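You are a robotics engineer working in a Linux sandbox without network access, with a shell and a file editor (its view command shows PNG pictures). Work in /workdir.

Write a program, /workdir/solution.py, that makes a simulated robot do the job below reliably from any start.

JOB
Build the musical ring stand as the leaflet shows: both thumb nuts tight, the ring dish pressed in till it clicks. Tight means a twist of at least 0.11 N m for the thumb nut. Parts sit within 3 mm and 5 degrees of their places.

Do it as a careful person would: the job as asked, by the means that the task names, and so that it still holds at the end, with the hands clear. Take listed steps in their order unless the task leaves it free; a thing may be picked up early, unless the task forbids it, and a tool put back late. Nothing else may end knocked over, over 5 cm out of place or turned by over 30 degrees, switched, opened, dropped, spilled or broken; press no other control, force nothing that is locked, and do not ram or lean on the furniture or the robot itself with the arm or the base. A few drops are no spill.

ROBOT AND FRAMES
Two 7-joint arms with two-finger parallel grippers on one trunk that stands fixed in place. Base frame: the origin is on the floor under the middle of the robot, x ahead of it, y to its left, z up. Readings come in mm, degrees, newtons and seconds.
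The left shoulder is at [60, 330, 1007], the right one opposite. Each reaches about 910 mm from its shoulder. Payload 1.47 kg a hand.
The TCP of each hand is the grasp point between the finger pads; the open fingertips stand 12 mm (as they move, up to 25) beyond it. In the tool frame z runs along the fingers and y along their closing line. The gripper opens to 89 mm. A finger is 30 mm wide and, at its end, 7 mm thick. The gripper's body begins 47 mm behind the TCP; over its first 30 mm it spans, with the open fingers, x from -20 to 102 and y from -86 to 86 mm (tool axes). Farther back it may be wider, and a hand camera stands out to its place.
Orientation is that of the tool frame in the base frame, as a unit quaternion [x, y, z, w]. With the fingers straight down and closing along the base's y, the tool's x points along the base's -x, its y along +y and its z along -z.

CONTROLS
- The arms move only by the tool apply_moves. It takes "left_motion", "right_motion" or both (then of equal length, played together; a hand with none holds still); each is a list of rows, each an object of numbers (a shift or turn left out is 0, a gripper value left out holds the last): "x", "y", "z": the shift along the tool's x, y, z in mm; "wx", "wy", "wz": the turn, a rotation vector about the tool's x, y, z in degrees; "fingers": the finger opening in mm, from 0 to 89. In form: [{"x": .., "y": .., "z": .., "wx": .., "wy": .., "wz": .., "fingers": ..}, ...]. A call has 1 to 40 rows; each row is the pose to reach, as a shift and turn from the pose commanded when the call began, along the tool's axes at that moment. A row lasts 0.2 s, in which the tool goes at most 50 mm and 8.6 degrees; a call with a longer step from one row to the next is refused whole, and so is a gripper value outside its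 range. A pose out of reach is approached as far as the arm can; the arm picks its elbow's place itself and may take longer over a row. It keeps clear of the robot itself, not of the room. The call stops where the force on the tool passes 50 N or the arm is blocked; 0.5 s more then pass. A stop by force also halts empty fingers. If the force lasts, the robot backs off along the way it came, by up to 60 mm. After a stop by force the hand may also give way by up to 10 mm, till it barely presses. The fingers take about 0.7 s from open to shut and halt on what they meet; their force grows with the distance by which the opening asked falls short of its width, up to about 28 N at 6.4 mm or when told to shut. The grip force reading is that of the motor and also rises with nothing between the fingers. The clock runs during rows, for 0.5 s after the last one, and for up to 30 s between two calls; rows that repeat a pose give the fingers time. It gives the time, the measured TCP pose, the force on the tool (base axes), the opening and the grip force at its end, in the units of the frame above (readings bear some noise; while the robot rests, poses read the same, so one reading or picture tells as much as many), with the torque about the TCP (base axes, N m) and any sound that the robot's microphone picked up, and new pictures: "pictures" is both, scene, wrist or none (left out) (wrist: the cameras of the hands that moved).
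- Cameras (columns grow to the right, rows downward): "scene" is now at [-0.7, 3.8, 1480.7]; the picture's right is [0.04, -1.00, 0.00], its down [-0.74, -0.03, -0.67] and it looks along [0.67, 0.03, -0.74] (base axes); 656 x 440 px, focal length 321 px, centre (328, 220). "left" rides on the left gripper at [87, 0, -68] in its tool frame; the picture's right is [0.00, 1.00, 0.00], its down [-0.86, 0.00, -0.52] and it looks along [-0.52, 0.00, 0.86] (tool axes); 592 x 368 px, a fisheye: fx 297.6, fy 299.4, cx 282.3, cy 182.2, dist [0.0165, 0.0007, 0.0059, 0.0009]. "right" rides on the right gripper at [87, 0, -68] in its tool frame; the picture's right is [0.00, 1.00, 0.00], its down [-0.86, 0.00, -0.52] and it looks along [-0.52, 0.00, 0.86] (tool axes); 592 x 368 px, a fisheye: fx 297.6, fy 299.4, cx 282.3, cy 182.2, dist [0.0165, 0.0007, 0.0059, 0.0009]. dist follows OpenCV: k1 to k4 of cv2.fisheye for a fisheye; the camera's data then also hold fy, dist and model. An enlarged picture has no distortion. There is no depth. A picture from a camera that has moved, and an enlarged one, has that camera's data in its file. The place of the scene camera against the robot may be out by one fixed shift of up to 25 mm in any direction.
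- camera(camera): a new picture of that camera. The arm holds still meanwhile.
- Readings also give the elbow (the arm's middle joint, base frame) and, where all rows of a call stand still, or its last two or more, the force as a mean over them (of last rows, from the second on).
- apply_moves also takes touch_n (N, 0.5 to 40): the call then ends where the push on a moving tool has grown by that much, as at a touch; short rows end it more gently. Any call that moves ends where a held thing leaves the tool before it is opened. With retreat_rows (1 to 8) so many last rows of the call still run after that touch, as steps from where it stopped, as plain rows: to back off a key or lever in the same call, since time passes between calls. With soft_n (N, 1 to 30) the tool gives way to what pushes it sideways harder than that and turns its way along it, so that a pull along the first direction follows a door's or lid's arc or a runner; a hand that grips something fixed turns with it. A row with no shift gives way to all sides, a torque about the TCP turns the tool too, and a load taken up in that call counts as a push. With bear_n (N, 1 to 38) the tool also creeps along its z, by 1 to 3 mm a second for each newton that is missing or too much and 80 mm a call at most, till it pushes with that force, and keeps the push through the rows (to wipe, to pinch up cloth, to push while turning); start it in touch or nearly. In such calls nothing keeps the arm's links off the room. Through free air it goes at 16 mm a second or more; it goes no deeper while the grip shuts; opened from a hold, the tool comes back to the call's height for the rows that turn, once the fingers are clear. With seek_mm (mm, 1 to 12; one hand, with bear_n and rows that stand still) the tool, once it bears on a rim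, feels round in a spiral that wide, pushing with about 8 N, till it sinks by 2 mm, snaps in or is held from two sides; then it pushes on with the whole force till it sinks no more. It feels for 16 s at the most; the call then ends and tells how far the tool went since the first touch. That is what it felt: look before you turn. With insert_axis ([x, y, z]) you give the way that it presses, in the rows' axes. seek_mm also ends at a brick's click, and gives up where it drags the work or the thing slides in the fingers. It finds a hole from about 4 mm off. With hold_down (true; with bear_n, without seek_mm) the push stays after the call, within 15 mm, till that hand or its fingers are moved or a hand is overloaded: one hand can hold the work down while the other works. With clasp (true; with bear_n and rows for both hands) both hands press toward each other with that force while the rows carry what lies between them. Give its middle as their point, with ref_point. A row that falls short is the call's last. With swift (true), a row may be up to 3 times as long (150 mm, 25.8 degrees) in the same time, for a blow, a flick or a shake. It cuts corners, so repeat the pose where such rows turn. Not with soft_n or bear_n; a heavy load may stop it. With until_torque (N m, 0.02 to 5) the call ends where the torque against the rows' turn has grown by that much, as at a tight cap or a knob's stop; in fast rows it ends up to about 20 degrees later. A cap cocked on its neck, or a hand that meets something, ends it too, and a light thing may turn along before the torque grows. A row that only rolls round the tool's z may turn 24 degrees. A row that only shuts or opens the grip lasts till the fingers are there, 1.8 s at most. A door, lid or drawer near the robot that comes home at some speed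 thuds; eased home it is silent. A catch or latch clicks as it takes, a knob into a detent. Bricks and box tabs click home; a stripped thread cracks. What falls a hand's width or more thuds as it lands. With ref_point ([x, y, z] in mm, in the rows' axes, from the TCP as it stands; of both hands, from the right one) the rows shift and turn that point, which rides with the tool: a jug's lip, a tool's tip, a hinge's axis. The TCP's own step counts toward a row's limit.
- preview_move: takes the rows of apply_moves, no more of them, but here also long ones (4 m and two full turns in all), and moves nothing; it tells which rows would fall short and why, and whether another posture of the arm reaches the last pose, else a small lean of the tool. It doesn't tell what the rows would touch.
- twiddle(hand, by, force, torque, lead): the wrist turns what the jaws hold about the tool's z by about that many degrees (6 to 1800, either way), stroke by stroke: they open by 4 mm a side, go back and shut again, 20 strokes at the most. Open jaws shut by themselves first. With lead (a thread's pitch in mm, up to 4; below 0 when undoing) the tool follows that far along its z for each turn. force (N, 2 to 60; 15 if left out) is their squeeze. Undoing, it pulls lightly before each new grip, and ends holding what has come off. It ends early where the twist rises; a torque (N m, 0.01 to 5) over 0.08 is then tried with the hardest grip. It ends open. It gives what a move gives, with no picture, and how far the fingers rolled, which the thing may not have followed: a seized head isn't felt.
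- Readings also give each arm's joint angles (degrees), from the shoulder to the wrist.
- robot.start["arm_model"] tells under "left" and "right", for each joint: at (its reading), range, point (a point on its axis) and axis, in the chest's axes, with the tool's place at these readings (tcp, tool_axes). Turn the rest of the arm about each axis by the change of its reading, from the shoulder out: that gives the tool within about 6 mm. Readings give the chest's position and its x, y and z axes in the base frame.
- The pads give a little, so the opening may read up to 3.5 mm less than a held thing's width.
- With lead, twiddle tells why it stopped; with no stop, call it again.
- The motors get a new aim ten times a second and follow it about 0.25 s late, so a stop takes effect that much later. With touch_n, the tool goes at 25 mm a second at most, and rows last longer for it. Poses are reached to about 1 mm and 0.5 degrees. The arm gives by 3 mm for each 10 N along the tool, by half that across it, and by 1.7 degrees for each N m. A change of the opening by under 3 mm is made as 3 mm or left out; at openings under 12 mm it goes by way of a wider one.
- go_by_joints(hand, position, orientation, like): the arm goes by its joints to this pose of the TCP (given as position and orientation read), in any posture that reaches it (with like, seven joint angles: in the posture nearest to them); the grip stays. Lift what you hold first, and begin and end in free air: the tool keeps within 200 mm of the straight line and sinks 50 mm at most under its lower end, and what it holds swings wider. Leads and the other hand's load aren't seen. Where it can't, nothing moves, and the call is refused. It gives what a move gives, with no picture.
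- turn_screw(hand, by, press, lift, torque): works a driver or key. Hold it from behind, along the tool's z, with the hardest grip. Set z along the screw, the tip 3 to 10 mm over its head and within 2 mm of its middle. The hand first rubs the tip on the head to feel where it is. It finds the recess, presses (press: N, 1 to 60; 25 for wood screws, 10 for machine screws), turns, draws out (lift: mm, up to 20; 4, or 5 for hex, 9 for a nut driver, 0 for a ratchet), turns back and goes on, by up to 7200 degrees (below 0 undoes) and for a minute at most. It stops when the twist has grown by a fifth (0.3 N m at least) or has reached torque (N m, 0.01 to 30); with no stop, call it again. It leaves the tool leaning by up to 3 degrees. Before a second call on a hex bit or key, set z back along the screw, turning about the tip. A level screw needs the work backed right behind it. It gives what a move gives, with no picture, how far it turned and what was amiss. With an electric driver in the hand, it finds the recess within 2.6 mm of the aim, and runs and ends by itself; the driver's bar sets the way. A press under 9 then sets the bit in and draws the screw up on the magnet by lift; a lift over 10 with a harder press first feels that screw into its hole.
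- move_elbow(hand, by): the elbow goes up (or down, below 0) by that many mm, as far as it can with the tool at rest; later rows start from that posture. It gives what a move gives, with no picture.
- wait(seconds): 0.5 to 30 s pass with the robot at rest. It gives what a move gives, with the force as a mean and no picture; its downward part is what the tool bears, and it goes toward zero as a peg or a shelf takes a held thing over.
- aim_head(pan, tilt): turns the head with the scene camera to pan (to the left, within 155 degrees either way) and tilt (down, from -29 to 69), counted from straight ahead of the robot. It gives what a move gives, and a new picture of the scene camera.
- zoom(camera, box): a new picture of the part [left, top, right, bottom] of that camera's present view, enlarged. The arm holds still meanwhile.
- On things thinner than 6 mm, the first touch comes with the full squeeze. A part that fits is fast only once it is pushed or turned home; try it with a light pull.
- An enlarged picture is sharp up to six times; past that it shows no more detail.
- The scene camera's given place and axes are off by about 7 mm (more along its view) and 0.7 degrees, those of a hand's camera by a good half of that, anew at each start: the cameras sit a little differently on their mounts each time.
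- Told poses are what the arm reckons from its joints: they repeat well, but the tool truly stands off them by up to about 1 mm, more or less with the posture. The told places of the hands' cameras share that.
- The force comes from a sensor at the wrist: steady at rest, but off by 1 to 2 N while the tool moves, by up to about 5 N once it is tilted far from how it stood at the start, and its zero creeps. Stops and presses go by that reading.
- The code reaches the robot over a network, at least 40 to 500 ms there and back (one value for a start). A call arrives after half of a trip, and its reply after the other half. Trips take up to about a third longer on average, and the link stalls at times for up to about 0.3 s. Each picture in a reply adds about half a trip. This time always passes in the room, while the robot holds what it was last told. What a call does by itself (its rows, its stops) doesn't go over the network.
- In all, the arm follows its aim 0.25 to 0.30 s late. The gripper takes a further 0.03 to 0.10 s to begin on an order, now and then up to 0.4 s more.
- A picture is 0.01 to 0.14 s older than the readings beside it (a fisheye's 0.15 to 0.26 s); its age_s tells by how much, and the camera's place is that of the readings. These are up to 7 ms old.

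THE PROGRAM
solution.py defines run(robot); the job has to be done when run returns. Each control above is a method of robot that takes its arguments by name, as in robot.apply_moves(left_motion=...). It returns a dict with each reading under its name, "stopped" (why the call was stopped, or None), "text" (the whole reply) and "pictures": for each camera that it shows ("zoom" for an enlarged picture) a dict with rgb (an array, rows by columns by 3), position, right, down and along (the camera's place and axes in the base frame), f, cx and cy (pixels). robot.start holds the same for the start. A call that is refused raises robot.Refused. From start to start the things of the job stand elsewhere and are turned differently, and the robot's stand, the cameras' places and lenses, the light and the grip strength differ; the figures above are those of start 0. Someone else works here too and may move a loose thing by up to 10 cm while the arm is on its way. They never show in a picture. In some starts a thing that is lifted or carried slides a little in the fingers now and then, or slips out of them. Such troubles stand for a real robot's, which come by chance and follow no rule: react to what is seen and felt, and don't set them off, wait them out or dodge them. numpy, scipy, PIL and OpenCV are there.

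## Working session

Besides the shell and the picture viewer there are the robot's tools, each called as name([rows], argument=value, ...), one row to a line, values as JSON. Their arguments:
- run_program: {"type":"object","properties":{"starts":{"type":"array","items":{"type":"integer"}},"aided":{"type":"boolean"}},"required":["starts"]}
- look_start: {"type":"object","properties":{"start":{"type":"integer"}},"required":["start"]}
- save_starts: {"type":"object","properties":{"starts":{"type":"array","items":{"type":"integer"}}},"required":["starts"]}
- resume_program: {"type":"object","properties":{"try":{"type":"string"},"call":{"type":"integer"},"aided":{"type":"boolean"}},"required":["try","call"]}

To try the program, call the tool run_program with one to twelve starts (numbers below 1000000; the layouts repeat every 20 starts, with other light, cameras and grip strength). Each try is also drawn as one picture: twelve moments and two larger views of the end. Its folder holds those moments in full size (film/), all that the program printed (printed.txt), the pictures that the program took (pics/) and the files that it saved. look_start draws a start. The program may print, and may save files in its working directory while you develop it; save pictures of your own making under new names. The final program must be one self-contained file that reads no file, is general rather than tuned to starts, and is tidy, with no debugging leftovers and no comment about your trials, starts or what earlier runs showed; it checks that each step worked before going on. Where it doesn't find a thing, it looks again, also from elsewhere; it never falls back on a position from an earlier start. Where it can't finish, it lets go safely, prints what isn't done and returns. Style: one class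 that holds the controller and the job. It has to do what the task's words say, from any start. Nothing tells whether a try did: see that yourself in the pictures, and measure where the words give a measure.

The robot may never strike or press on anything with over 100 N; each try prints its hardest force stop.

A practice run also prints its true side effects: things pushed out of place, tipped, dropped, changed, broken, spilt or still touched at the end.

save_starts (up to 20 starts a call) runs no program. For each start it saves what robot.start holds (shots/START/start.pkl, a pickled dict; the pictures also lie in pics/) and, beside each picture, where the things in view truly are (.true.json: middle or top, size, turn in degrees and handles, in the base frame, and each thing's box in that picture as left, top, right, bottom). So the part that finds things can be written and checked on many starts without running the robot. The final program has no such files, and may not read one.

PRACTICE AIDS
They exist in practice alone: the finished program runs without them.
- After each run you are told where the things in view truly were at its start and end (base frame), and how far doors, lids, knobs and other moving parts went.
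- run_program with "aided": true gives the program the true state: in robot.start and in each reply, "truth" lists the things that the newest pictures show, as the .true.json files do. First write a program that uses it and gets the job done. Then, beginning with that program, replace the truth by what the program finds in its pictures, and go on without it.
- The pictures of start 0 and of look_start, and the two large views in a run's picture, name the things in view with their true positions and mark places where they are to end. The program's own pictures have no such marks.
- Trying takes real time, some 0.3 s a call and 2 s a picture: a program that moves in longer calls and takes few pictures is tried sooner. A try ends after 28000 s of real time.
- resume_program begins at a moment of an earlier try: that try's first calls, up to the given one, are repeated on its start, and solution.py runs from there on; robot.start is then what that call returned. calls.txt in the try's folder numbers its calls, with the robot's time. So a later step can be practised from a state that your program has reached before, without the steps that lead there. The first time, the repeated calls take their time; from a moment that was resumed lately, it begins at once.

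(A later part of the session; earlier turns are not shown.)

```bash
cd /workdir; cat dev/p3_find.py dev/p4_arm.py
```

```text
def unexplained(view, margin):
    """A mask of the picture: what lies more than the margin (pixels) from all that is known to be in it."""
    mask = np.ones(view["image"].shape[:2], np.uint8)
    for shape, pose, _ in view["screens"]:
        for corners in shape["solids"]:
            if apply(inv(view["camera"]) @ pose, corners)[:, 2].min() < 5:
                continue
            outline = cv2.convexHull(np.clip(project(view, apply(pose, corners)), -5000, 5000).astype(np.int32))
            cv2.fillConvexPoly(mask, outline, 0)
            cv2.polylines(mask, [outline], True, 0, 2 * margin)
    return mask > 0


def outlines(view):
    """The picture's edges: the shares of each that run upright and level, and their product."""
    across, down = (cv2.Sobel(view["image"], cv2.CV_32F, dx, 1 - dx, scale=0.125) for dx in (1, 0))
    tensor = np.stack([(across * across).sum(axis=2), (down * down).sum(axis=2), (across * down).sum(axis=2)])
    whole = tensor[0] + tensor[1] + 1e-6
    return tensor / whole * np.clip(np.sqrt(whole) / 3 - 1, 0, 1)


def leads(kind, view, bounds):
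    """Places within the bounds where the view shows most of a part's colour or, if it is white, of curved outlines."""
    height = apply(kind["rests"][0][0], kind["middle"])[2]
    size = kind["size"] * view["f"] / (view["camera"][2, 3] - height)
    rows, columns = np.indices(view["image"].shape[:2])
    places = on_level(view, np.c_[columns.ravel(), rows.ravel()], height).reshape(*rows.shape, 3)
    mask = unexplained(view, 6) & ((places[..., :2] > bounds[0]) & (places[..., :2] < bounds[1])).all(axis=2)

    def spread(layer):
        return cv2.GaussianBlur((layer * mask).astype(np.float32), (0, 0), size / 4, borderType=cv2.BORDER_CONSTANT)

    if kind["colour"] == WHITE:
        upright, level, both = map(spread, outlines(view))
        density = upright + level - np.hypot(upright - level, 2 * both)
    else:
        density = spread(view["colours"][kind["colour"]] > 0)
    found = []
    while len(found) < 5 and density.max() > 0.01:
        _, top, _, (column, row) = cv2.minMaxLoc(density)
        found.append((top, places[row, column], view))
        cv2.circle(density, (column, row), int(size * 0.55), 0, -1)
    return found


def likeness(kind, pose, view, share):
    """How surely a view shows a part at a fitted pose: 1 or more is sure."""
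    whole = {**view, "screens": [], "centre": view["centre"] + 2000, "image": np.empty((4600, 4600, 0))}
    showing = len(visible_edges(kind, pose, view)[0]) / max(1, len(visible_edges(kind, pose, whole)[0]))
    return (share + 0.4 * colour_agreement(kind, pose, view)) * min(1.0, 0.3 + showing)


def search(kind, view, place):
    """The resting pose of a part near a place that suits the view best, after its likeness."""
    reach = norm(kind["corners"] - kind["middle"], axis=1).max()
    slack = max(1.2, kind["size"] / 40)
    shifts = grid(0.35 * kind["size"] + 3, 1.3 * slack)
    best = (0.0, None)
    for rest, yaws in kind["rests"]:
        poses = [flat(*place[:2], 0, yaw) @ rest for yaw in np.arange(0, yaws + 0.1, min(15, 130 * slack / reach))]
        for pose in sweep(kind, poses, [{**view, "screens": []}], shifts, slack)[:3]:
            pose, share = fit(kind, pose, [view], (3, 3, 0.5, 0, 0, 4), 2 * slack, frame(apply(pose, kind["middle"])))
            best = max(best, (likeness(kind, pose, view, share), pose), key=lambda entry: entry[0])
    return best


def novelty(view, open_table):
    """The view without the edges and colours of known things, nor the edges that lie beyond the open table."""
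    mask = unexplained({**view, "screens": view["hands"]}, 4).astype(np.uint8)
    for shape, pose, _ in view["screens"][len(view["hands"]):]:
        radius = round(3.5 * view["f"] / norm(pose[:3, 3] - view["camera"][:3, 3]))
        for pixel in visible_edges(shape, pose, {**view, "screens": []})[1]:
            cv2.circle(mask, pixel.round().astype(int).tolist(), radius, 0, -1)
    rows, columns = np.indices(mask.shape)
    on_table = open_table(on_level(view, np.c_[columns.ravel(), rows.ravel()], TABLE)).reshape(mask.shape)
    return {**view, "mask": np.float32(mask * on_table), "colours": view["colours"] * mask, "edge maps": {}}


def appraise(kind, poses, views, slack):
    """How well the views suit a part at each of many poses, going by a sample of its points."""
    sharp = kind["edges"][:, 12] > 0
    faces = kind["faces"][kind["faces"][:, 6] != CLEAR]
    edges, smooth, faces = (rows[np.random.default_rng(0).permutation(len(rows))[:count]].astype(np.float32) for rows, count
                            in ((kind["edges"][sharp], 80), (kind["edges"][~sharp], 110), (faces, 50)))
    edges, scores = np.vstack([edges, smooth]), np.zeros(len(poses))
    for view in views:
        local = (inv(view["camera"]) @ poses).astype(np.float32)
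        eyes = -(local[:, None, :3, 3] @ local[:, :3, :3])[:, 0]
        front_a, front_b, facing = (eyes @ rows[:, k:k + 3].T > (rows[:, :3] * rows[:, k:k + 3]).sum(axis=1)
                                    for rows, k in ((edges, 6), (edges, 9), (faces, 3)))
        shown = np.where(edges[:, 12] > 0, front_a | front_b, front_a != front_b)
        points, along, spots = (rows @ local[:, :3, :3].transpose(0, 2, 1) + shift * local[:, None, :3, 3]
                                for rows, shift in ((edges[:, :3], 1), (edges[:, 3:6], 0), (faces[:, :3], 1)))
        run = along[..., :2] * points[..., 2:] - points[..., :2] * along[..., 2:]
        layers = np.rint(np.arctan2(-run[..., 0], run[..., 1]) * (8 / np.pi)).astype(int) % 8
        for maps, layer, where, counted, weight in (
                (edge_maps(view, slack, poses[:, :3, 3].mean(axis=0)), layers, points, shown, 1.0),
                (view["colours"], faces[:, 6].astype(int), spots, facing, 0.4)):
            pixels = view["centre"].astype(np.float32) + view["f"] * where[..., :2] / where[..., 2:]
            scores += weight * (look_up(maps, layer, pixels) * counted).sum(axis=1) / (counted.sum(axis=1) + 1)
    return scores / len(views)


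def guesses(kind, views, spot, chance, count=60000):
    """Random poses of a part near a spot, most of them where all the views show something new."""
    places = spot * (1, 1, 0) + np.mgrid[-150:151:5, -150:151:5, TABLE:TABLE + 130:5].reshape(3, -1).T
    weights = np.ones(len(places))
    for view in views:
        signs = edge_maps(view, 1, spot).max(axis=0) + 2 * (view["colours"][kind["colour"]] > 0)
        blur = kind["size"] / 4 * view["f"] / norm(spot - view["camera"][:3, 3])
        density = np.pad(cv2.GaussianBlur(signs.astype(np.float32), (0, 0), blur), 1) + 0.01
        weights *= look_up(density[None], 0, project(view, places) + 1) ** 2
    tips = np.array([rest[:3, :3] for rest, _ in kind["rests"]])[chance.integers(len(kind["rests"]), size=count)]
    leans = chance.normal(size=(count, 3)) * chance.choice((0, 15, 120), (count, 1))
    turns = Rotation.from_rotvec(np.outer(chance.uniform(0, 360, count), Z), True) * Rotation.from_rotvec(leans, True)
    poses = np.tile(np.eye(4), (count, 1, 1))
    poses[:, :3, :3] = turns.as_matrix() @ tips
    poses[:, :3, 3] = chance.choice(places, count, p=weights / weights.sum()) - poses[:, :3, :3] @ kind["middle"]
    return poses


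def variations(kind, poses, slack, chance):
    """The poses shaken a little; now and then a part is also rolled round its axis or turned end for end."""
    count, reach = len(poses), norm(kind["corners"] - kind["middle"], axis=1).max()
    steps = chance.normal(size=(count, 6)) * slack * np.repeat((1, 70 / reach), 3) * (chance.random((count, 6)) < 0.5)
    steps[:, 5] += chance.uniform(0, 360, count) * (chance.random(count) < 0.1)
    flips = np.outer(chance.random(count) < 0.08, 180 * X)
    change = np.tile(np.eye(4), (count, 1, 1))
    change[:, :3, :3] = (Rotation.from_rotvec(steps[:, 3:], True) * Rotation.from_rotvec(flips, True)).as_matrix()
    change[:, :3, 3] = steps[:, :3] + kind["middle"] - change[:, :3, :3] @ kind["middle"]
    return poses @ change


def recognise(kind, views, spot, open_table):
    """The pose, however tilted, that best explains what is new near a spot in the views, after its likeness."""
    chance, fresh = np.random.default_rng(0), [novelty(view, open_table) for view in views]
    outline = kind["corners"][ConvexHull(kind["corners"]).vertices]

    def judged(poses, slack):
        poses[:, 2, 3] += np.maximum(0, TABLE - 2 - (poses[:, 2, :3] @ outline.T + poses[:, 2, 3:]).min(axis=1))
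        return np.concatenate([appraise(kind, some, fresh, slack) for some in np.array_split(poses, len(poses) // 2000 + 1)])

    poses = guesses(kind, fresh, spot, chance)
    scores = judged(poses, 4)
    for slack, count in zip(np.repeat((4, 2.5, 1.5, 1), 4), np.geomspace(250, 6, 16).astype(int)):
        seeds = poses[np.argsort(-scores)[:count]]
        trials = variations(kind, np.repeat(seeds, 5000 // count, axis=0), slack, chance).reshape(count, -1, 4, 4)
        trials[:, 0] = seeds
        scores = judged(trials.reshape(-1, 4, 4), slack).reshape(count, -1)
        poses, scores = trials[np.arange(count), scores.argmax(axis=1)], scores.max(axis=1)
    results = []
    for pose in poses:
        pose, share = fit(kind, pose, views, (3, 3, 3, 4, 4, 4), 2.5, pose @ frame(kind["middle"]))
        singles = [(view, *fit(kind, pose, [view], (1, 1, 1, 0, 0, 0), 1.5)) for view in views]
        results.append((np.mean([likeness(kind, single, view, share) for view, single, share in singles]), pose))
    return max(results, key=lambda entry: entry[0])


def righted(kind, pose):
    """The twin of a pose that stands most upright; made exact if it is near a way of resting on the table."""
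    pose = max(pose @ kind["twins"], key=lambda twin: twin[2, 2] - 0.1 * twin[2, 0])
    for (rest, _), twin in itertools.product(kind["rests"], pose @ kind["twins"]):
        change = twin @ inv(rest)
        level = flat(*apply(twin, kind["middle"])[:2], 0, heading(change)) @ rest
        if change[2, 2] > np.cos(np.radians(4)) and abs(apply(twin, kind["middle"])[2] - apply(rest, kind["middle"])[2]) < 4:
            return level
    return pose


def is_resting(kind, pose):
    return any((np.abs(pose[2] - rest[2]) < (0.001, 0.001, 0.001, 3)).all() for rest, _ in kind["rests"])


def table_edge(views, axis, positions, span):
    """The first position (along x or y) where a straight edge runs over the whole span of the other axis."""
    along = np.linspace(*span, 80)
    layers = [(cv2.dilate(outlines(view)[1 - axis], np.ones((3, 3))), unexplained(view, 3)) for view in views]
    for position, slant in itertools.product(positions, (0, -0.01, 0.01, -0.025, 0.025, -0.04, 0.04)):
        line = np.full((len(along), 3), TABLE)
        line[:, axis], line[:, 1 - axis] = position + slant * (along - along.mean()), along
        met = []
        for view, (edges, free) in zip(views, layers):
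            column, row = np.rint(project(view, line)).astype(int).T
            inside = (np.minimum(column, row) >= 0) & (column < free.shape[1]) & (row < free.shape[0])
            met += list(edges[row[inside], column[inside]][free[row[inside], column[inside]]])
        if len(met) > 30 and np.mean(met) > 0.7:
            return line[:, axis].max()
    return None


HANDS = {"left": 1, "right": -1}
DOWN = np.diag([-1.0, 1.0, -1.0])
MOUNT = frame((86.6, 0, -67.8), turn(Y, -31.1) @ turn(Z, 90))


def downward(yaw, tilt=0.0):
    """A tool that points down, tilted toward its camera's side; at yaw 0 the camera is on the -x side."""
    return turn(Z, yaw) @ DOWN @ turn(Y, tilt)


def other_hand(hand):
    return "left" if hand == "right" else "right"


def camera_over(x, y, height, tilt):
    """The pose of a tilted tool that has its camera at a height over a point of the table."""
    rotation = downward(180, tilt)
    return frame((x, y, TABLE + height) - rotation @ MOUNT[:3, 3], rotation)


def camera_on(spot, distance, rotation):
    """The pose of a tool, turned as given, whose camera looks straight at a spot from a distance."""
    return frame(spot - rotation @ apply(MOUNT, distance * Z), rotation)


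def fingertip(opening):
    """How far the fingertips stand beyond the TCP."""
    return np.sqrt(54.5 ** 2 - (opening / 2 - 9.1) ** 2) - 29.37


def finger_plate(half, inner, outer, tip, radius):
    """A plate of a finger, with rounded corners at its tip."""
    corner = [(half - radius + radius * np.cos(a), tip - radius + radius * np.sin(a)) for a in np.radians(range(0, 91, 18))]
    return np.array([(side * x, y, z) for x, z in corner + [(half, tip - 45)] for side in (-1, 1) for y in (inner, outer)])


@functools.lru_cache(None)
def fingers_shape(opening):
    """The ends of the fingers as the hand's camera sees them."""
    tip, solids = fingertip(opening), []
    for side in (-1, 1):
        face, seam, back = side * (opening / 2 + np.array([0, 2.06, 7.03]))
        solids += [finger_plate(14.64, face, seam, tip - 1.48, 2.8), finger_plate(15.78, seam, back, tip, 3.94)]
    shape = build_shape([(solid + (1, 0, 0), GREY) for solid in solids], spacing=0.7)
    edges = shape["edges"]
    return {**shape, "edges": edges[edges[:, 2] > tip - np.where(np.abs(edges[:, 1]) < opening / 2 + 2.5, 35, 12)]}


@functools.lru_cache(None)
def hand_shape(opening, whole=True):
    """The room that the hand (or only what its camera sees of it) takes up, with points all over it."""
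    tip, gap, solids = fingertip(opening), opening / 2, []
    for side in (-1, 1):
        solids += [finger_plate(15.8, side * gap, side * (gap + 7.1), tip, 3.9),
                   np.vstack([box(-16, 16, side * gap, side * (gap + 7.1), tip - 12, tip - 11),
                              box(-16, 16, side * gap, side * (gap + 16), tip - 60, tip - 22)])]
    fingers = build_shape([(solid, GREY) for solid in solids], spacing=4)
    solids = [np.vstack([box(-9, 9, side * gap, side * (gap + 17), tip - 42, tip - 41),
                         box(-9, 9, side * gap, side * (gap + 48), tip - 77, tip - 70), box(-9, 9, 0, side * 51, -82, -80)])
              for side in (-1, 1)]
    solids += [np.vstack([box(-21, 21, -50, 50, -48, -47), box(-37, 37, -45, 45, -152, -151)])]
    if whole:
        solids += [box(-55, -30, -16, 16, -116, -80), box(68, 108, -14, 14, -98, -63), lathe((53, -295), (53, -152), sides=12),
                   np.vstack([box(70, 85, -6, 6, -98, -85), box(30, 36, -6, 6, -130, -112)])]
    body = build_shape([(solid, GREY) for solid in solids], spacing=6)
    return {**joined([(fingers, np.eye(4)), (body, np.eye(4))]),
            "fine": np.vstack([fingers[key][:, :3] for key in ("edges", "faces", "corners")]),
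            "coarse": np.vstack([body[key][:, :3] for key in ("edges", "faces", "corners")])}


def forward(arm, joints):
    """The tool's pose for rows of joint angles, with a point on each joint's axis, and the axes."""
    pose, points, axes = np.tile(np.eye(4), (len(joints), 1, 1)), [], []
    for angles, at, point, axis in zip(joints.T, arm["at"], arm["point"], arm["axis"]):
        points.append(pose[:, :3, :3] @ point + pose[:, :3, 3])
        axes.append(pose[:, :3, :3] @ axis)
        step = np.tile(np.eye(4), (len(joints), 1, 1))
        step[:, :3, :3] = Rotation.from_rotvec(np.outer(angles - at, axis), degrees=True).as_matrix()
        step[:, :3, 3] = point - step[:, :3, :3] @ point
        pose = pose @ step
    return pose @ arm["tool"], np.stack(points, axis=1), np.stack(axes, axis=1)


def solve(arm, poses, seeds=None):
    """Joint angles with the elbow up for each pose, and how strained they are (infinite if out of reach)."""
    if seeds is None:
        seeds = np.tile([0, 10, 0, 100, 0, 70, 0.0], (len(poses), 1))
        seeds[:, 0] = np.degrees(np.arctan2(*(poses[:, :2, 3] - arm["point"][0][:2]).T[::-1])) * arm["axis"][0][2]
    joints = np.array(seeds, float)
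    for count in range(32):
        now, points, axes = forward(arm, joints)
        shift = (poses[:, :3, 3] - now[:, :3, 3]) / 300
        swing = np.cross(now[:, :3, 2], poses[:, :3, 2])
        error = np.c_[shift, swing]
        spins = axes - (axes @ now[:, :3, 2:3]) * now[:, None, :3, 2]
        slopes = np.concatenate([np.cross(axes, now[:, None, :3, 3] - points) / 300, spins], axis=2)
        ease = np.radians(joints) * (0, 0, -0.4, 0, 0, 0, 0) * (count < 24)
        wanted = error - (ease[:, None] @ slopes)[:, 0]
        step = ease + (slopes @ np.linalg.solve(slopes.transpose(0, 2, 1) @ slopes + 1e-3 * np.eye(6), wanted[..., None]))[..., 0]
        joints += np.degrees(step * np.minimum(1, 0.4 / np.abs(step).max(axis=1, initial=1e-9))[:, None])
    roll = np.arctan2(*((poses[:, :3, 0] * now[:, :3, k]).sum(axis=1) for k in (1, 0)))
    joints[:, 6] += np.degrees(roll) * (arm["axis"][6] @ arm["tool"][:3, 2])
    joints = (joints + 180) % 360 - 180
    room = np.minimum(joints - arm["range"][:, 0], arm["range"][:, 1] - joints)
    strain = (np.maximum(0, 1 - room / (60, 30, 60, 60, 80, 40, 60)) ** 2).sum(axis=1)
    return joints, np.where((norm(error, axis=1) < 0.004) & (room.min(axis=1) > 10), strain, np.inf)


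def raised(poses, height):
    return frame((0, 0, height)) @ poses


def backed(poses, distance):
    return poses @ frame((0, 0, -distance))


def hovering(poses):
    """Where the tool waits, with the part in its camera's view, before it goes to a grasp."""
    return raised(backed(poses, 45), 55)


def pinch(point, yaw, tilt, width, depth, offset, cost, final=True):
    """A grasp in a part's frame: the pads take the point at a depth from their tips, and off their middle."""
    pose = frame(point, downward(yaw, tilt)) @ frame((-offset, 0, depth - fingertip(width)))
    return {"pose": pose, "width": width, "contact": frame(point, pose[:3, :3]), "cost": cost, "final": final, "dive": 0}


def from_above(x, floor, yaws, tilts, width, cost=0.0, final=True):
    """Grasps of an upright part, in which the fingers reach down to the floor height."""
    grasps = []
    for yaw, tilt in itertools.product(yaws, tilts):
        grasp = pinch((x, 0, floor + 5), yaw, tilt, width, 5, -8 * np.sign(tilt), cost + abs(tilt) / 25, final)
        lowest = apply(grasp["pose"], finger_plate(15.8, 0, 1, fingertip(width), 3.9))[:, 2].min()
        grasps.append({**grasp, "pose": raised(grasp["pose"], floor - lowest)})
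    return grasps


def carried_over(base, grasps, **changes):
    """Grasps that are given in a base frame, in the part's frame."""
    return [{**grasp, "pose": base @ grasp["pose"], "contact": base @ grasp["contact"], **changes} for grasp in grasps]


def from_aside(height, tilts, width, depth, offsets, cost=0.0, final=True):
    """Grasps of a part that lies on its side, across its axis."""
    return [pinch((0, 0, height), yaw, tilt, width, depth, offset, cost + abs(offset) / 30, final)
            for yaw in (0, 180) for size in tilts for tilt in (size, -size) for offset in offsets]


def for_shifting(kind, yaws, offsets):
    """Grasps straight down on a part that lies in its first way of resting, good only for putting it elsewhere."""
    rest, grasps = KINDS[kind]["rests"][0][0], []
    for yaw, offset in itertools.product(yaws, offsets):
        across = downward(yaw)[:, 1]
        spread = apply(rest, KINDS[kind]["corners"]) @ across
        middle = across * (spread.max() + spread.min()) / 2 + (0, 0, TABLE + 7)
        grasps.append(pinch(middle, yaw, 0, np.ptp(spread), 5, offset, 3.0 + abs(offset) / 10, False))
    return carried_over(inv(rest), grasps)


def either_way(*sizes):
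    return sorted({sign * size for size in sizes for sign in (1, -1)})


def pane_grasps(length):
    """Grasps of a pane by its faces and, for when it lies flat, by two of its edges."""
    grasps = from_above(0, 36, SIDES, either_way(0, 15, 30, 45, 60, 75), 4)
    for x in either_way(length / 4):
        grasps += from_above(x, 36, SIDES, either_way(0, 20, 40), 4, 1.0)
    edges = [grasp for x in either_way(0, length / 4) for grasp in from_above(x, 0, SIDES, either_way(0, 15, 30, 45), 54, 1 + abs(x) / 20)]
    if length + GAPE < 89:
        edges += from_above(0, 0, (90, 270), either_way(0, 15, 30, 45), length, 1.0)
    for tip in (90, -90):
        grasps += carried_over(frame((0, 0, 27), turn(X, tip)), edges, final=False, dive=2.2)
    return grasps


def pillar_grasps():
    """Grasps of a pillar from its top and, for when it lies, from its side."""
    grasps = from_above(0, 40, (0, 90, 180, 270), either_way(0, 15, 30), 17)
    for height in (50, 35):
        grasps += carried_over(frame((0, 0, height), turn(Y, -90)), from_above(0, -6.5, SIDES, either_way(0, 15, 30, 45), 17, 1.0))
    return grasps


def dish_grasps():
    """Grasps of the cone that keep the fingers just off the dish, and grasps of the spindle to shift it by."""
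    grasps = from_above(0, 80.5, SIDES, either_way(0, 15, 30, 45), 15.8)
    for yaw, tilt in itertools.product(SIDES, either_way(60, 75, 90)):
        grasp = pinch((0, 0, 90), yaw, tilt, 15.8, 6, 0, abs(abs(tilt) - 75) / 60)
        lowest = apply(grasp["pose"], finger_plate(15.8, 0, 1, fingertip(15.8), 3.9))[:, 2].min()
        grasps.append({**grasp, "pose": raised(grasp["pose"], 80.5 - lowest)})
    return grasps + from_aside(48, (90, 110, 130, 150), 5, 7, (0,), 1.0, False)


GAPE = 11
SIDES, ROUND = (0, 180), range(0, 360, 30)
GRASPS = {
    "plinth": from_above(0, PLINTH_TOP + 2.5, (90, 270), (0, 10, -10, 20, -20, 30), 79)
    + [grasp for x in STUDS for grasp in from_above(x, PLINTH_TOP + 2, range(0, 360, 15), (15, 30, 45), 5, 2.0)],
    "movement": from_above(0, 1.6, SIDES, (0, 10, -10, 20, -20, 30, 40), 42)
    + carried_over(flat(0, 6, 0), from_above(0, 5.2, (90, 270), either_way(0, 15, 30, 45), 46.5, 2.0, False)),
    "nut": from_above(0, 19.5, ROUND, (0,), 21.1) + from_aside(21.5, range(20, 81, 10), 21.1, 7, (-8, -4, 0, 4, 8), 0, False)
    + from_aside(4, (150, 165, 180), 14, 5, (-5, 0, 5), 1.0, False) + for_shifting("nut", ROUND, (-11, 0, 11)),
    "pillar": pillar_grasps(),
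    "long pane": pane_grasps(105),
    "short pane": pane_grasps(75),
    "cover": from_above(0, 10, ROUND, (0, 15, 30, 45, -15), 27.6),
    "dish": dish_grasps(),
}


def pane_pinches(length):
    return ([((x, 0, z), Y, 4) for x in either_way(0, length / 2 - 6) for z in (6, 27, 48)]
            + [((x, 0, 27), Z, 54) for x in either_way(length / 2 - 10)])


PINCHES = {
    "plinth": [((x, y, 12), Z, 18) for x, y in ((0, 50), (0, -50), (65, 0), (-65, 0))],
    "movement": [((x, 0, 4), Y, 42) for x in either_way(0, 15)] + [((x, 0, 3), Y, 19.4) for x in either_way(34)]
    + [((0, y, z), X, 47) for y in either_way(15) for z in (4, 8)] + [((x, 0, 2), Z, 4) for x in either_way(32)],
    "nut": [((0, 0, z), axis, width) for z, width in ((5, 14), (21.5, 21.1)) for axis in (X, Y)] + [((0, 0, 13.5), Z, 27)],
    "pillar": [((0, 0, z), axis, 17) for z in (15, 26, 38, 50, 60) for axis in (X, Y)] + [((0, 0, 38.5), Z, 77)],
    "long pane": pane_pinches(105),
    "short pane": pane_pinches(75),
    "cover": [((0, 0, 17), turn(Z, yaw) @ Y, 27.6) for yaw in range(0, 180, 30)]
    + [((x, y, 4), Z, 8) for x, y in ((0, 46), (0, -46), (61, 0), (-61, 0))],
    "dish": [((0, 0, z), Y, 5) for z in (20, 35, 50, 62)] + [((0, 0, 90), Y, 15.8), ((0, 0, 76.5), Y, 55)]
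    + [((x, y, 75.5), Z, 5.5) for x, y, _ in ring(21, 0, sides=6)],
}


def makeshift_grasps(kind):
    """Grasps from every side on each line (point, direction, width) along which a part can be pinched."""
    grasps, middle = [], KINDS[kind]["corners"].mean(axis=0)
    for point, axis, width in PINCHES[kind]:
        base = frame(point, Rotation.align_vectors([axis], [Y])[0].as_matrix())
        grasps += carried_over(base, [pinch((0, 0, 0), yaw, tilt, width, depth, offset,
                                            norm(point - middle) / 15 + abs(offset) / 8 + 6 / depth, False)
                                      for yaw in SIDES for tilt in np.arange(0, 360, 7.5)
                                      for depth, offset in ((7, 0), (3, 0), (5, 10), (5, -10))])
    return grasps


def encloses(grasp, points):
    """Whether the hand, open or shut, keeps off the part whose surface the points cover."""
    local = apply(inv(grasp["pose"]), points)
    return not any((local @ planes[:, :3].T + planes[:, 3] < -0.8).all(axis=1).any() for gape in (1, GAPE)
                   for planes, _, _ in hand_shape(min(89, round(grasp["width"]) + gape))["hulls"])
```

```bash
cd /workdir; sed -n 1,430p dev/p5_job.py
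```

```text
CELL = 2.0
MAP_CORNER, MAP_SIZE = np.array([200.0, -800.0]), (500, 800)
COVER_HEIGHT = PLINTH_TOP + PILLAR_BODY
THREAD = 5.2
TWIST = 0.16
ATTEMPTS = 10
SEATS = {
    "movement": ([flat(0, 0, PLINTH_TOP)], SIDES, 13),
    "nut": ([flat(x, 0, PLINTH_TOP + EAR + THREAD) for x in STUDS], ROUND, 4),
    "pillar": ([flat(x, y, PLINTH_TOP - TENON) for x, y in CORNERS], (0, 90, 180, 270), TENON),
    "long pane": ([flat(0, y, PLINTH_TOP) for y in (-43, 43)], SIDES, PILLAR_BODY),
    "short pane": ([flat(x, 0, PLINTH_TOP, 90) for x in (-58, 58)], SIDES, PILLAR_BODY),
    "cover": ([flat(0, 0, COVER_HEIGHT)], SIDES, 13),
    "dish": ([flat(0, 0, PLINTH_TOP + 7.4)], range(0, 360, 15), COVER_HEIGHT + 22 - PLINTH_TOP - 7.4),
}
SMALL = ["movement", "nut 1", "nut 2", "dish"]
PARTS = LOOSE + [name for slots in RACKS.values() for name in slots]
ORDER = ["movement", "nut 1", "nut 2", *RACKS["pillar holder"], *RACKS["pane holder"], "cover", "dish"]


def cells(points):
    """The cells of the height map that hold the points."""
    index = ((points[..., :2] - MAP_CORNER) / CELL).astype(int)
    return np.clip(index[..., 0], 0, MAP_SIZE[0] - 1), np.clip(index[..., 1], 0, MAP_SIZE[1] - 1)


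def widened(heights, margin):
    return cv2.dilate(heights, cv2.getStructuringElement(cv2.MORPH_ELLIPSE, (2 * round(margin / CELL) + 1,) * 2))


def headroom(heights, poses, points):
    """For each pose, the least height of the points over the map."""
    rooms = []
    for some in np.array_split(poses.astype(np.float32), len(poses) // 200 + 1):
        world = points.astype(np.float32) @ some[:, :3, :3].transpose(0, 2, 1) + some[:, None, :3, 3]
        rooms.append((world[..., 2] - heights[cells(world)]).min(axis=1))
    return np.concatenate(rooms)


def arm_headroom(heights, arm, joints):
    """For each row of joint angles, the least height of the wrist and the forearm over the map."""
    elbow, wrist = np.moveaxis(forward(arm, joints)[1][:, (3, 5)], 1, 0)
    points = np.stack([wrist, 0.7 * wrist + 0.3 * elbow])
    return (points[..., 2] - 62 - widened(heights, 55)[cells(points)]).min(axis=0)


def surface(shape):
    return np.vstack([shape["edges"][::2, :3], shape["faces"][::2, :3]])


def gap_between(one, other):
    """How far two poses differ, in mm and degrees."""
    step = untwist(inv(one) @ other)
    return norm(step[:3]), norm(step[3:])


class RingStandBuilder:
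    """Drives the robot and builds the stand. A step that goes wrong raises RuntimeError and is tried afresh."""

    def __init__(self, robot):
        self.robot = robot
        self.mishaps = (RuntimeError, ValueError, LookupError, robot.Refused)
        self.state = dict(robot.start)
        chest = frame(self.state["chest position"], np.transpose(self.state["chest axes"]))
        self.arms = {hand: {"at": arm["at"], "range": np.array(arm["range"]), "point": apply(chest, arm["point"]),
                            "axis": np.array(arm["axis"]) @ chest[:3, :3].T,
                            "tool": chest @ frame(arm["tcp"], np.transpose(arm["tool_axes"]))}
                     for hand, arm in self.state["arm_model"].items()}
        self.aim = {hand: self.tool(hand) for hand in HANDS}
        self.lenses = {hand: self.state["pictures"][hand] for hand in HANDS}
        self.mounts = {hand: MOUNT for hand in HANDS}
        self.whites = {}
        self.table_corner = np.array([330.0, -600.0])
        self.surroundings = np.full(MAP_SIZE, TABLE, np.float32)
        self.grasps = {kind: [dict(grasp) for grasp in grasps] for kind, grasps in GRASPS.items()}
        self.loose = {}
        self.seated = {}
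        self.fast = set()
        self.lost = set()
        self.last_seen = {}
        self.held = None
        self.worker = "right"

    # Moving

    def call(self, control, **arguments):
        reply = getattr(self.robot, control)(**arguments)
        self.state.update({"heard": None, **reply})
        return reply

    def tool(self, hand):
        return frame(self.state[hand + "_position"], Rotation.from_quat(self.state[hand + "_orientation"]).as_matrix())

    def follow(self, hand, waypoints, step=45.0, hold=0, fingers=None, **options):
        """Takes the tool through the poses. Tells whether it came to the last of them."""
        path, last = [], self.aim[hand]
        for pose in waypoints:
            change = untwist(inv(last) @ pose)
            count = int(np.ceil(max(norm(change[:3]) / step, norm(change[3:]) / 7.5, 0.01)))
            path += [last @ twist(change * (k + 1) / count) for k in range(count)]
            last = pose
        path += [last] * hold
        for first in range(0, len(path), 22):
            steps = [untwist(inv(self.aim[hand]) @ pose) for pose in path[first:first + 22]]
            if not self.play(hand, steps, fingers, **options):
                return False
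        return True

    def play(self, hand, steps, fingers=None, **options):
        """Plays rows of shifts and turns, and keeps track of the commanded pose. Tells whether all were played."""
        rows = [dict(zip(("x", "y", "z", "wx", "wy", "wz"), step.tolist())) for step in steps]
        if fingers is not None and not self.holds(hand):
            rows[0]["fingers"] = float(fingers)
        stopped = self.call("apply_moves", **{hand + "_motion": rows}, **options)["stopped"]
        goal = self.aim[hand] @ twist(steps[-1])
        shift, swing = gap_between(goal, self.tool(hand))
        arrived = not stopped and shift < 12 + 0.6 * norm(self.state[hand + "_ft_force"]) and swing < 4
        self.aim[hand] = goal if arrived else self.tool(hand)
        self.check_hold(hand)
        return arrived

    def correct_aim(self, hand, tool):
        """Draws the tracked command toward where the resting tool is, allowing for the arm's coarse steps."""
        error, coarseness = untwist(inv(self.aim[hand]) @ tool), np.repeat((0.5, 0.25), 3)
        self.aim[hand] = self.aim[hand] @ twist(error - np.clip(error, -coarseness, coarseness) / 2)

    def roll(self, hand, angle, step=20.0, **options):
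        steps = np.linspace(np.zeros(6), np.r_[np.zeros(5), angle], int(abs(angle) / step) + 2)
        return self.play(hand, [*steps[1:], steps[-1]], **options)

    def grip(self, hand, opening):
        self.call("apply_moves", **{hand + "_motion": [{"fingers": float(min(opening, 89))}]})

    def holds(self, hand):
        return bool(self.held) and self.held["hand"] == hand

    def check_hold(self, hand):
        if self.holds(hand) and (self.state[hand + "_opening"] + 1 < 0.5 * self.held["width"]
                                 or "left the tool" in str(self.state["stopped"])):
            self.lose(self.held["name"], "slipped out of the fingers")

    def lose(self, name, reason):
        """Gives a part up for lost near its last known place, and breaks off the step."""
        self.last_seen[name] = apply(self.parts()[name], model(name)["middle"])
        if name != "plinth" and name not in self.fast:
            self.lost.add(name)
            self.seated.pop(name, None)
            self.loose.pop(name, None)
        if self.held and self.held["name"] == name:
            self.held = None
        raise RuntimeError(f"the {name} {reason}")

    def swing_to(self, hand, pose):
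        """Goes to a pose by the joints, into a posture that leaves them room."""
        joints = solve(self.arms[hand], pose[None])[0][0]
        self.call("go_by_joints", hand=hand, position=pose[:3, 3].tolist(), like=joints.tolist(),
                  orientation=Rotation.from_matrix(pose[:3, :3]).as_quat().tolist())
        self.aim[hand] = pose if gap_between(pose, self.tool(hand))[0] < 4 else self.tool(hand)
        self.check_hold(hand)

    def way_to(self, hand, goal, opening):
        """Poses that lead over all that is in the way: as straight as the arm can, turning as its joints would."""
        arm, start = self.arms[hand], self.aim[hand]
        now, end = np.array(self.state[hand + "_joint angles"]), solve(arm, goal[None])[0][0]
        shares = np.linspace(0, 1, 41)[:, None]
        swung = forward(arm, now + shares * (end - now))[0]
        swung[0], swung[-1] = start, goal
        straight = start[:3, 3] + shares * (goal[:3, 3] - start[:3, 3])
        points = [hand_shape(opening)["fine"], hand_shape(opening)["coarse"]]
        if self.holds(hand):
            points.append(apply(self.held["pose"], surface(model(self.held["name"]))))
        heights, ways = np.maximum(widened(self.height_map(foreign=False), 20), self.surroundings), []
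        for bend in (0, 0.5, 1):
            path = swung.copy()
            path[:, :3, 3] = straight + bend * (swung[:, :3, 3] - straight)
            joints, strain = solve(arm, path)
            lacking = np.maximum(12 - headroom(heights, path, np.vstack(points)),
                                 -arm_headroom(self.height_map(), arm, joints) * np.isfinite(strain))
            path[:, 2, 3] = np.maximum(path[:, 2, 3], (path[:, 2, 3] + lacking)[lacking > 0].max(initial=0))
            ways.append((np.isinf(solve(arm, path)[1]).sum(), bend, path))
            if ways[-1][0] == 0:
                break
        count = np.clip(np.ceil(max(norm(goal[:3, 3] - start[:3, 3]) / 42, np.abs(end - now).max() / 12)), 2, 40)
        return list(min(ways)[2][np.linspace(0, 40, int(count) + 1).round().astype(int)])

    def travel(self, hand, goal, fingers=None):
        way = self.way_to(hand, goal, round(max(fingers or 0, self.state[hand + "_opening"])))
        if not self.follow(hand, [way[0], *way, way[-1], goal], hold=2, fingers=fingers):
            self.follow(hand, [raised(self.aim[hand], max(0, TABLE + 260 - self.aim[hand][2, 3]))])
            self.swing_to(hand, raised(goal, max(0, TABLE + 200 - goal[2, 3])))
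            if not self.follow(hand, [goal], hold=2, fingers=fingers):
                raise RuntimeError(f"the {hand} hand could not get to its place")

    def park(self, hand):
        """Takes a hand to its own side, from where its camera looks at the work."""
        pose = frame((500, 370 * HANDS[hand], TABLE + 290), downward(-90 * HANDS[hand], -15))
        if gap_between(self.aim[hand], pose)[0] > 5:
            self.travel(hand, pose, fingers=89)

    # Seeing

    def parts(self):
        """The pose of each part whose place is known."""
        poses = {**self.loose, **{name: self.loose["plinth"] @ seat for name, seat in self.seated.items()
                                  if "plinth" in self.loose}}
        if self.held:
            poses[self.held["name"]] = self.aim[self.held["hand"]] @ self.held["pose"]
        return poses

    def looks_of(self, name):
        """A part's model; that of the plinth takes in all that is built onto it."""
        if name != "plinth" or not self.seated:
            return model(name)
        pieces = [(model(name), np.eye(4))] + [(model(other), seat) for other, seat in self.seated.items()]
        return {**model(name), **joined(pieces), "rests": [(model(name)["rests"][0][0], 360)], "twins": np.eye(4)[None]}

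    def picture(self, hand, points, margin, least=0.0):
        """An enlarged picture of the points from a hand's camera, with a margin and a least width in mm."""
        lens = self.lenses[hand]
        local = apply(inv(self.aim[hand] @ self.mounts[hand]), points)
        aside = norm(local[:, :2], axis=1)
        pixels = local[:, :2] * (lens["f"] * np.arctan2(aside, local[:, 2]) / np.maximum(aside, 1e-6))[:, None]
        middle = (pixels.max(axis=0) + pixels.min(axis=0)) / 2 + (lens["cx"], lens["cy"])
        size = np.array(lens["rgb"].shape[1::-1])
        scale = lens["f"] / norm(local, axis=1).mean()
        half = np.clip(max(np.ptp(pixels, axis=0).max() / 2 + margin * scale, least * scale / 2), 45, 160)
        middle = np.clip(middle, (half, 30), size - (half, 30))
        tall = min(half, middle[1], size[1] - middle[1])
        box = np.r_[middle - (half, tall), middle + (half, tall)].round().astype(int).tolist()
        shot = self.call("zoom", camera=hand, box=box)["pictures"]["zoom"]
        told = Rotation.from_matrix(np.transpose([shot["right"], shot["down"], shot["along"]])).as_matrix()
        tool = frame(shot["position"], told) @ inv(MOUNT)
        self.correct_aim(hand, tool)
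        image = cv2.GaussianBlur(shot["rgb"].astype(np.float32), (0, 0), 0.8)
        grain = np.median(np.hypot(*(norm(cv2.Sobel(image, cv2.CV_32F, dx, 1 - dx, scale=0.125), axis=2) for dx in (0, 1))))
        if hand not in self.whites:
            red, green, blue = np.moveaxis(image, 2, 0)
            self.whites[hand] = np.median(image[(green > 60) & (red - blue < 0.33 * red)], axis=0)
        hands = [(hand_shape(round(self.state[side + "_opening"]), side != hand), tool if side == hand else self.aim[side], 1.5)
                 for side in HANDS]
        return {"hand": hand, "tool": tool, "camera": tool @ self.mounts[hand], "f": shot["f"],
                "centre": np.array([shot["cx"], shot["cy"]]) - 0.5, "image": image / np.float32(np.clip(grain, 0.8, 2.5)),
                "colours": colour_maps(image, self.whites[hand]), "edge maps": {}, "hands": hands, "screens": hands}

    def screened(self, view, *apart):
        """The view with all known parts but some as things that may hide others."""
        apart += tuple(self.seated) if "plinth" in apart else ()
        parts = [(model(name), pose, 0.4) for name, pose in self.parts().items() if name not in apart]
        return {**view, "screens": view["hands"] + parts}

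    def calibrate(self, hand):
        """Finds how the camera sits on its hand, from the look of the fingers. Tells whether they showed."""
        views = []
        for opening in (89, 50, 20):
            self.grip(hand, opening)
            shape = fingers_shape(self.state[hand + "_opening"])
            view = self.picture(hand, apply(self.aim[hand], shape["edges"][:, :3]), 11)
            views.append({**view, "camera": MOUNT, "screens": [], "shape": shape})
        pose = sweep(shape, [np.eye(4)], views[-1:], grid(12, 0.5, *MOUNT[:3, :2].T), 0.6)[0]
        pose, _ = fit(None, pose, views, (2, 2, 4, 0, 0, 0), 3, MOUNT)
        pose, share = fit(None, pose, views, (4, 4, 4, 1, 1, 1), 2, pose @ MOUNT)
        if share > 0.35:
            self.mounts[hand] = inv(pose) @ MOUNT
        return share > 0.35

    def overview(self, hand, x, y):
        """A picture straight down on a piece of the table."""
        self.travel(hand, camera_over(x, y, 490, 28), fingers=89)
        return self.picture(hand, ring(275, TABLE, x + 20, y), 0)

    def survey(self, offset):
        """Finds the parts that are not yet built in, and the room about them."""
        views = []
        for hand, side in HANDS.items():
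            self.park(other_hand(hand))
            views += [self.overview(hand, 620 + offset[0], y * side + offset[1]) for y in (125, 375)]
        self.last_seen.update({name: apply(pose, model(name)["middle"]) for name, pose in self.loose.items()})
        first, self.loose = not self.last_seen, {}
        for name in LOOSE:
            if name not in self.seated and name not in self.lost and self.detect(name, views) and name in RACKS:
                self.read_rack(name, views)
            if name == "pillar holder" and first:
                self.find_table_corner(views)
        self.lost.clear()
        for name in self.missing():
            self.track_down(name, views, offset / 2)
        if "plinth" not in self.loose:
            raise RuntimeError("the plinth is not to be seen")
        if first or not self.missing():
            self.map_surroundings(views)

    def missing(self):
        return [name for name in PARTS if name not in self.loose and name not in self.seated]

    def likely_places(self, name, views):
        bounds = self.table_corner - 30, (930, 540)
        found = [lead for view in views for lead in leads(self.looks_of(name), self.screened(view, name), bounds)]
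        return [(place, view) for _, place, view in sorted(found, key=lambda lead: -lead[0])]

    def detect(self, name, views):
        """Searches the views for a part in any of its ways of resting. Tells whether it was found."""
        best = (0.85, None)
        for place, view in self.likely_places(name, views)[:16]:
            best = max(best, search(self.looks_of(name), view, place), key=lambda entry: entry[0])
            if best[0] > 1.1:
                break
        if best[1] is not None:
            self.loose[name] = best[1]
        return best[1] is not None

    def read_rack(self, rack, views):
        """Finds which way round a holder stands and which of its parts are in it."""
        view = min(views, key=lambda view: norm(view["camera"][:2, 3] - self.loose[rack][:2, 3]))
        view, trials = self.screened(view), []
        for yaw in SIDES:
            holder = self.loose[rack] @ flat(0, 0, 0, yaw)
            trials.append((holder, {name: fit(model(name), holder @ slot, [view], (1, 1, 0.5, 0, 0, 1), 2)
                                    for name, slot in RACKS[rack].items() if name not in self.seated}))
        self.loose[rack], found = max(trials, key=lambda trial: sum(share for _, share in trial[1].values()))
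        self.loose.update({name: pose for name, (pose, share) in found.items() if share > 0.4 and name not in self.lost})

    def track_down(self, name, views, offset):
        """Looks for a missing part where it was last, then all over the table, then closely at likely places."""
        if name in self.last_seen and self.hunt(name, self.last_seen[name] + offset) or self.detect(name, views):
            return
        for place, _ in self.likely_places(name, views)[:2]:
            if self.hunt(name, place):
                return

    def viewpoints(self, hand, spot):
        """Up to three poses of the tool from which its camera sees a spot from different sides."""
        poses = np.array([camera_on(spot, 300, downward(yaw, tilt)) for yaw in ROUND for tilt in (0, 15, 30, 45, 60)])
        costs = solve(self.arms[hand], poses)[1]
        shape, chosen = hand_shape(89), []
        costs[headroom(widened(self.height_map(), 20), poses, np.vstack([shape["fine"], shape["coarse"]])) < 15] = np.inf
        sights = poses[:, :3, :3] @ MOUNT[:3, 2]
        while len(chosen) < 3 and np.isfinite(costs).any():
            apart = norm(sights[:, None] - sights[chosen], axis=2).min(axis=1) if chosen else -norm(sights[:, :2], axis=1)
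            chosen.append((costs - 4 * apart).argmin())
            costs[chosen] = np.inf
        return poses[chosen]

    def hunt(self, name, spot):
        """Looks for a part from several sides of a spot, however it has fallen. Tells whether it was found."""
        hand, spot, views = "left" if spot[1] > 0 else "right", np.r_[spot[:2], TABLE + 25], []
        self.park(other_hand(hand))
        for pose in self.viewpoints(hand, spot):
            self.travel(hand, pose, fingers=89)
            views.append(self.screened(self.picture(hand, ring(130, spot[2], *spot[:2]), 0), name))
        if len(views) < 2:
            return False
        kind = self.looks_of(name)
        sureness, pose = recognise(kind, views, spot, self.open_table)
        if sureness < 0.75:
            return False
        seat = self.seat_at(name, pose)
        if seat is None:
            self.loose[name] = righted(kind, pose)
        else:
            self.seated[name] = seat
        return True

    def open_table(self, points):
        return (points[:, :2] > self.table_corner + 4).all(axis=1) & (self.surroundings[cells(points)] <= TABLE)

    def seat_at(self, name, pose):
        """The open seat that a part at a pose has fallen into, if any."""
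        if kind_of(name) not in SEATS or "plinth" not in self.loose:
            return None
        twins = inv(self.loose["plinth"]) @ pose @ model(name)["twins"]
        for seat, depth in itertools.product(self.open_seats(name), (0, 2, 4) if kind_of(name) == "nut" else (0,)):
            shift, swing = gap_between(raised(seat, -depth), twins[np.einsum("nij,ij->n", twins[:, :3, :3], seat[:3, :3]).argmax()])
            if shift < 2.5 and swing < 4.2:
                return raised(seat, -depth)
        return None

    def find_table_corner(self, views):
        views = [self.screened(view) for view in views]
        front = table_edge(views, 0, range(560, 330, -2), (-280, 400))
        right = table_edge(views, 1, range(-260, -640, -2), (500, 900))
        self.table_corner = np.array([front or 330, right or -600])

    def map_surroundings(self, views):
        """Notes what stands behind and beside the parts (the leaflet, other work) as walls to keep off."""
        marks = np.zeros(MAP_SIZE, np.uint8)
        for view in views:
            edges = outlines(view)[:2].sum(axis=0) * unexplained(self.screened(view), 10) > 0.8
            labels, _ = ndimage.label(edges, np.ones((3, 3)))
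            rows, columns = np.nonzero(edges & (np.bincount(labels.ravel())[labels] > 40))
            marks[cells(on_level(view, np.c_[columns, rows], TABLE))] = 1
        x, y = MAP_CORNER[:, None, None] + CELL * np.indices(MAP_SIZE)
        behind = np.maximum.accumulate(marks * (x > 780) * (y > self.table_corner[1] + 25), axis=0) | (x > 960)
        beside = np.maximum.accumulate(marks * (y > 500) * (x > self.table_corner[0] + 25), axis=1) | (y > 660)
        leaning = np.minimum(behind * 20 + 5 * CELL * np.cumsum(behind, axis=0), 280)
        self.surroundings = widened(np.float32(TABLE + np.maximum(leaning, beside * 150)), 6)
        nearest = np.min([apply(pose, model(name)["middle"])[:2] for name, pose in self.loose.items()], axis=0)
        self.table_corner = np.where(self.table_corner == (330, -600), nearest - 20, self.table_corner)

    def refine(self, name, view):
        """Fits a part that stands about where it was last seen. Tells whether it is in view."""
        kind, pose, view = self.looks_of(name), self.loose[name], self.screened(view, name)
        upright, lean = abs(pose[2, 2]) > 0.9, 0 if is_resting(kind, pose) else 1.5
        swivel = 0 if kind_of(name) == "nut" and upright else 3
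        if upright and lean:
            pose, share = locate(kind, pose, [view], (3, 3, 0.5, lean, lean / 3, swivel), pose)
        else:
            pose, share = locate(kind, pose, [view], (3, 3, 0.5, lean, lean, swivel), frame(apply(pose, kind["middle"])))
        best = (share + 0.4 * colour_agreement(kind, pose, view), pose)
        if best[0] < 0.9 and name == "plinth":
            for _, place, _ in leads(kind, view, (pose[:2, 3] - 150, pose[:2, 3] + 150))[:3]:
                best = max(best, search(kind, view, place), key=lambda entry: entry[0])
        if best[0] > 0.7:
            self.loose[name] = best[1]
        return best[0] > 0.7

    def look(self, hand, name, margin=18):
        """Takes a close picture of a part and measures it anew."""
        view = self.picture(hand, apply(self.loose[name], self.looks_of(name)["corners"]), margin, 160)
        if not self.refine(name, view):
            self.lose(name, "is not where it was")
        return view

    def stereo(self, hand, name):
        """The tool's pose, and pictures of the plinth and a part from both hands that agree on where the plinth is."""
        stand = self.looks_of("plinth")
        points = np.vstack([apply(self.loose["plinth"], stand["corners"]), apply(self.parts()[name], model(name)["corners"])])
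        far, near = (self.picture(side, points, 8) for side in (other_hand(hand), hand))
        if not self.refine("plinth", far):
```

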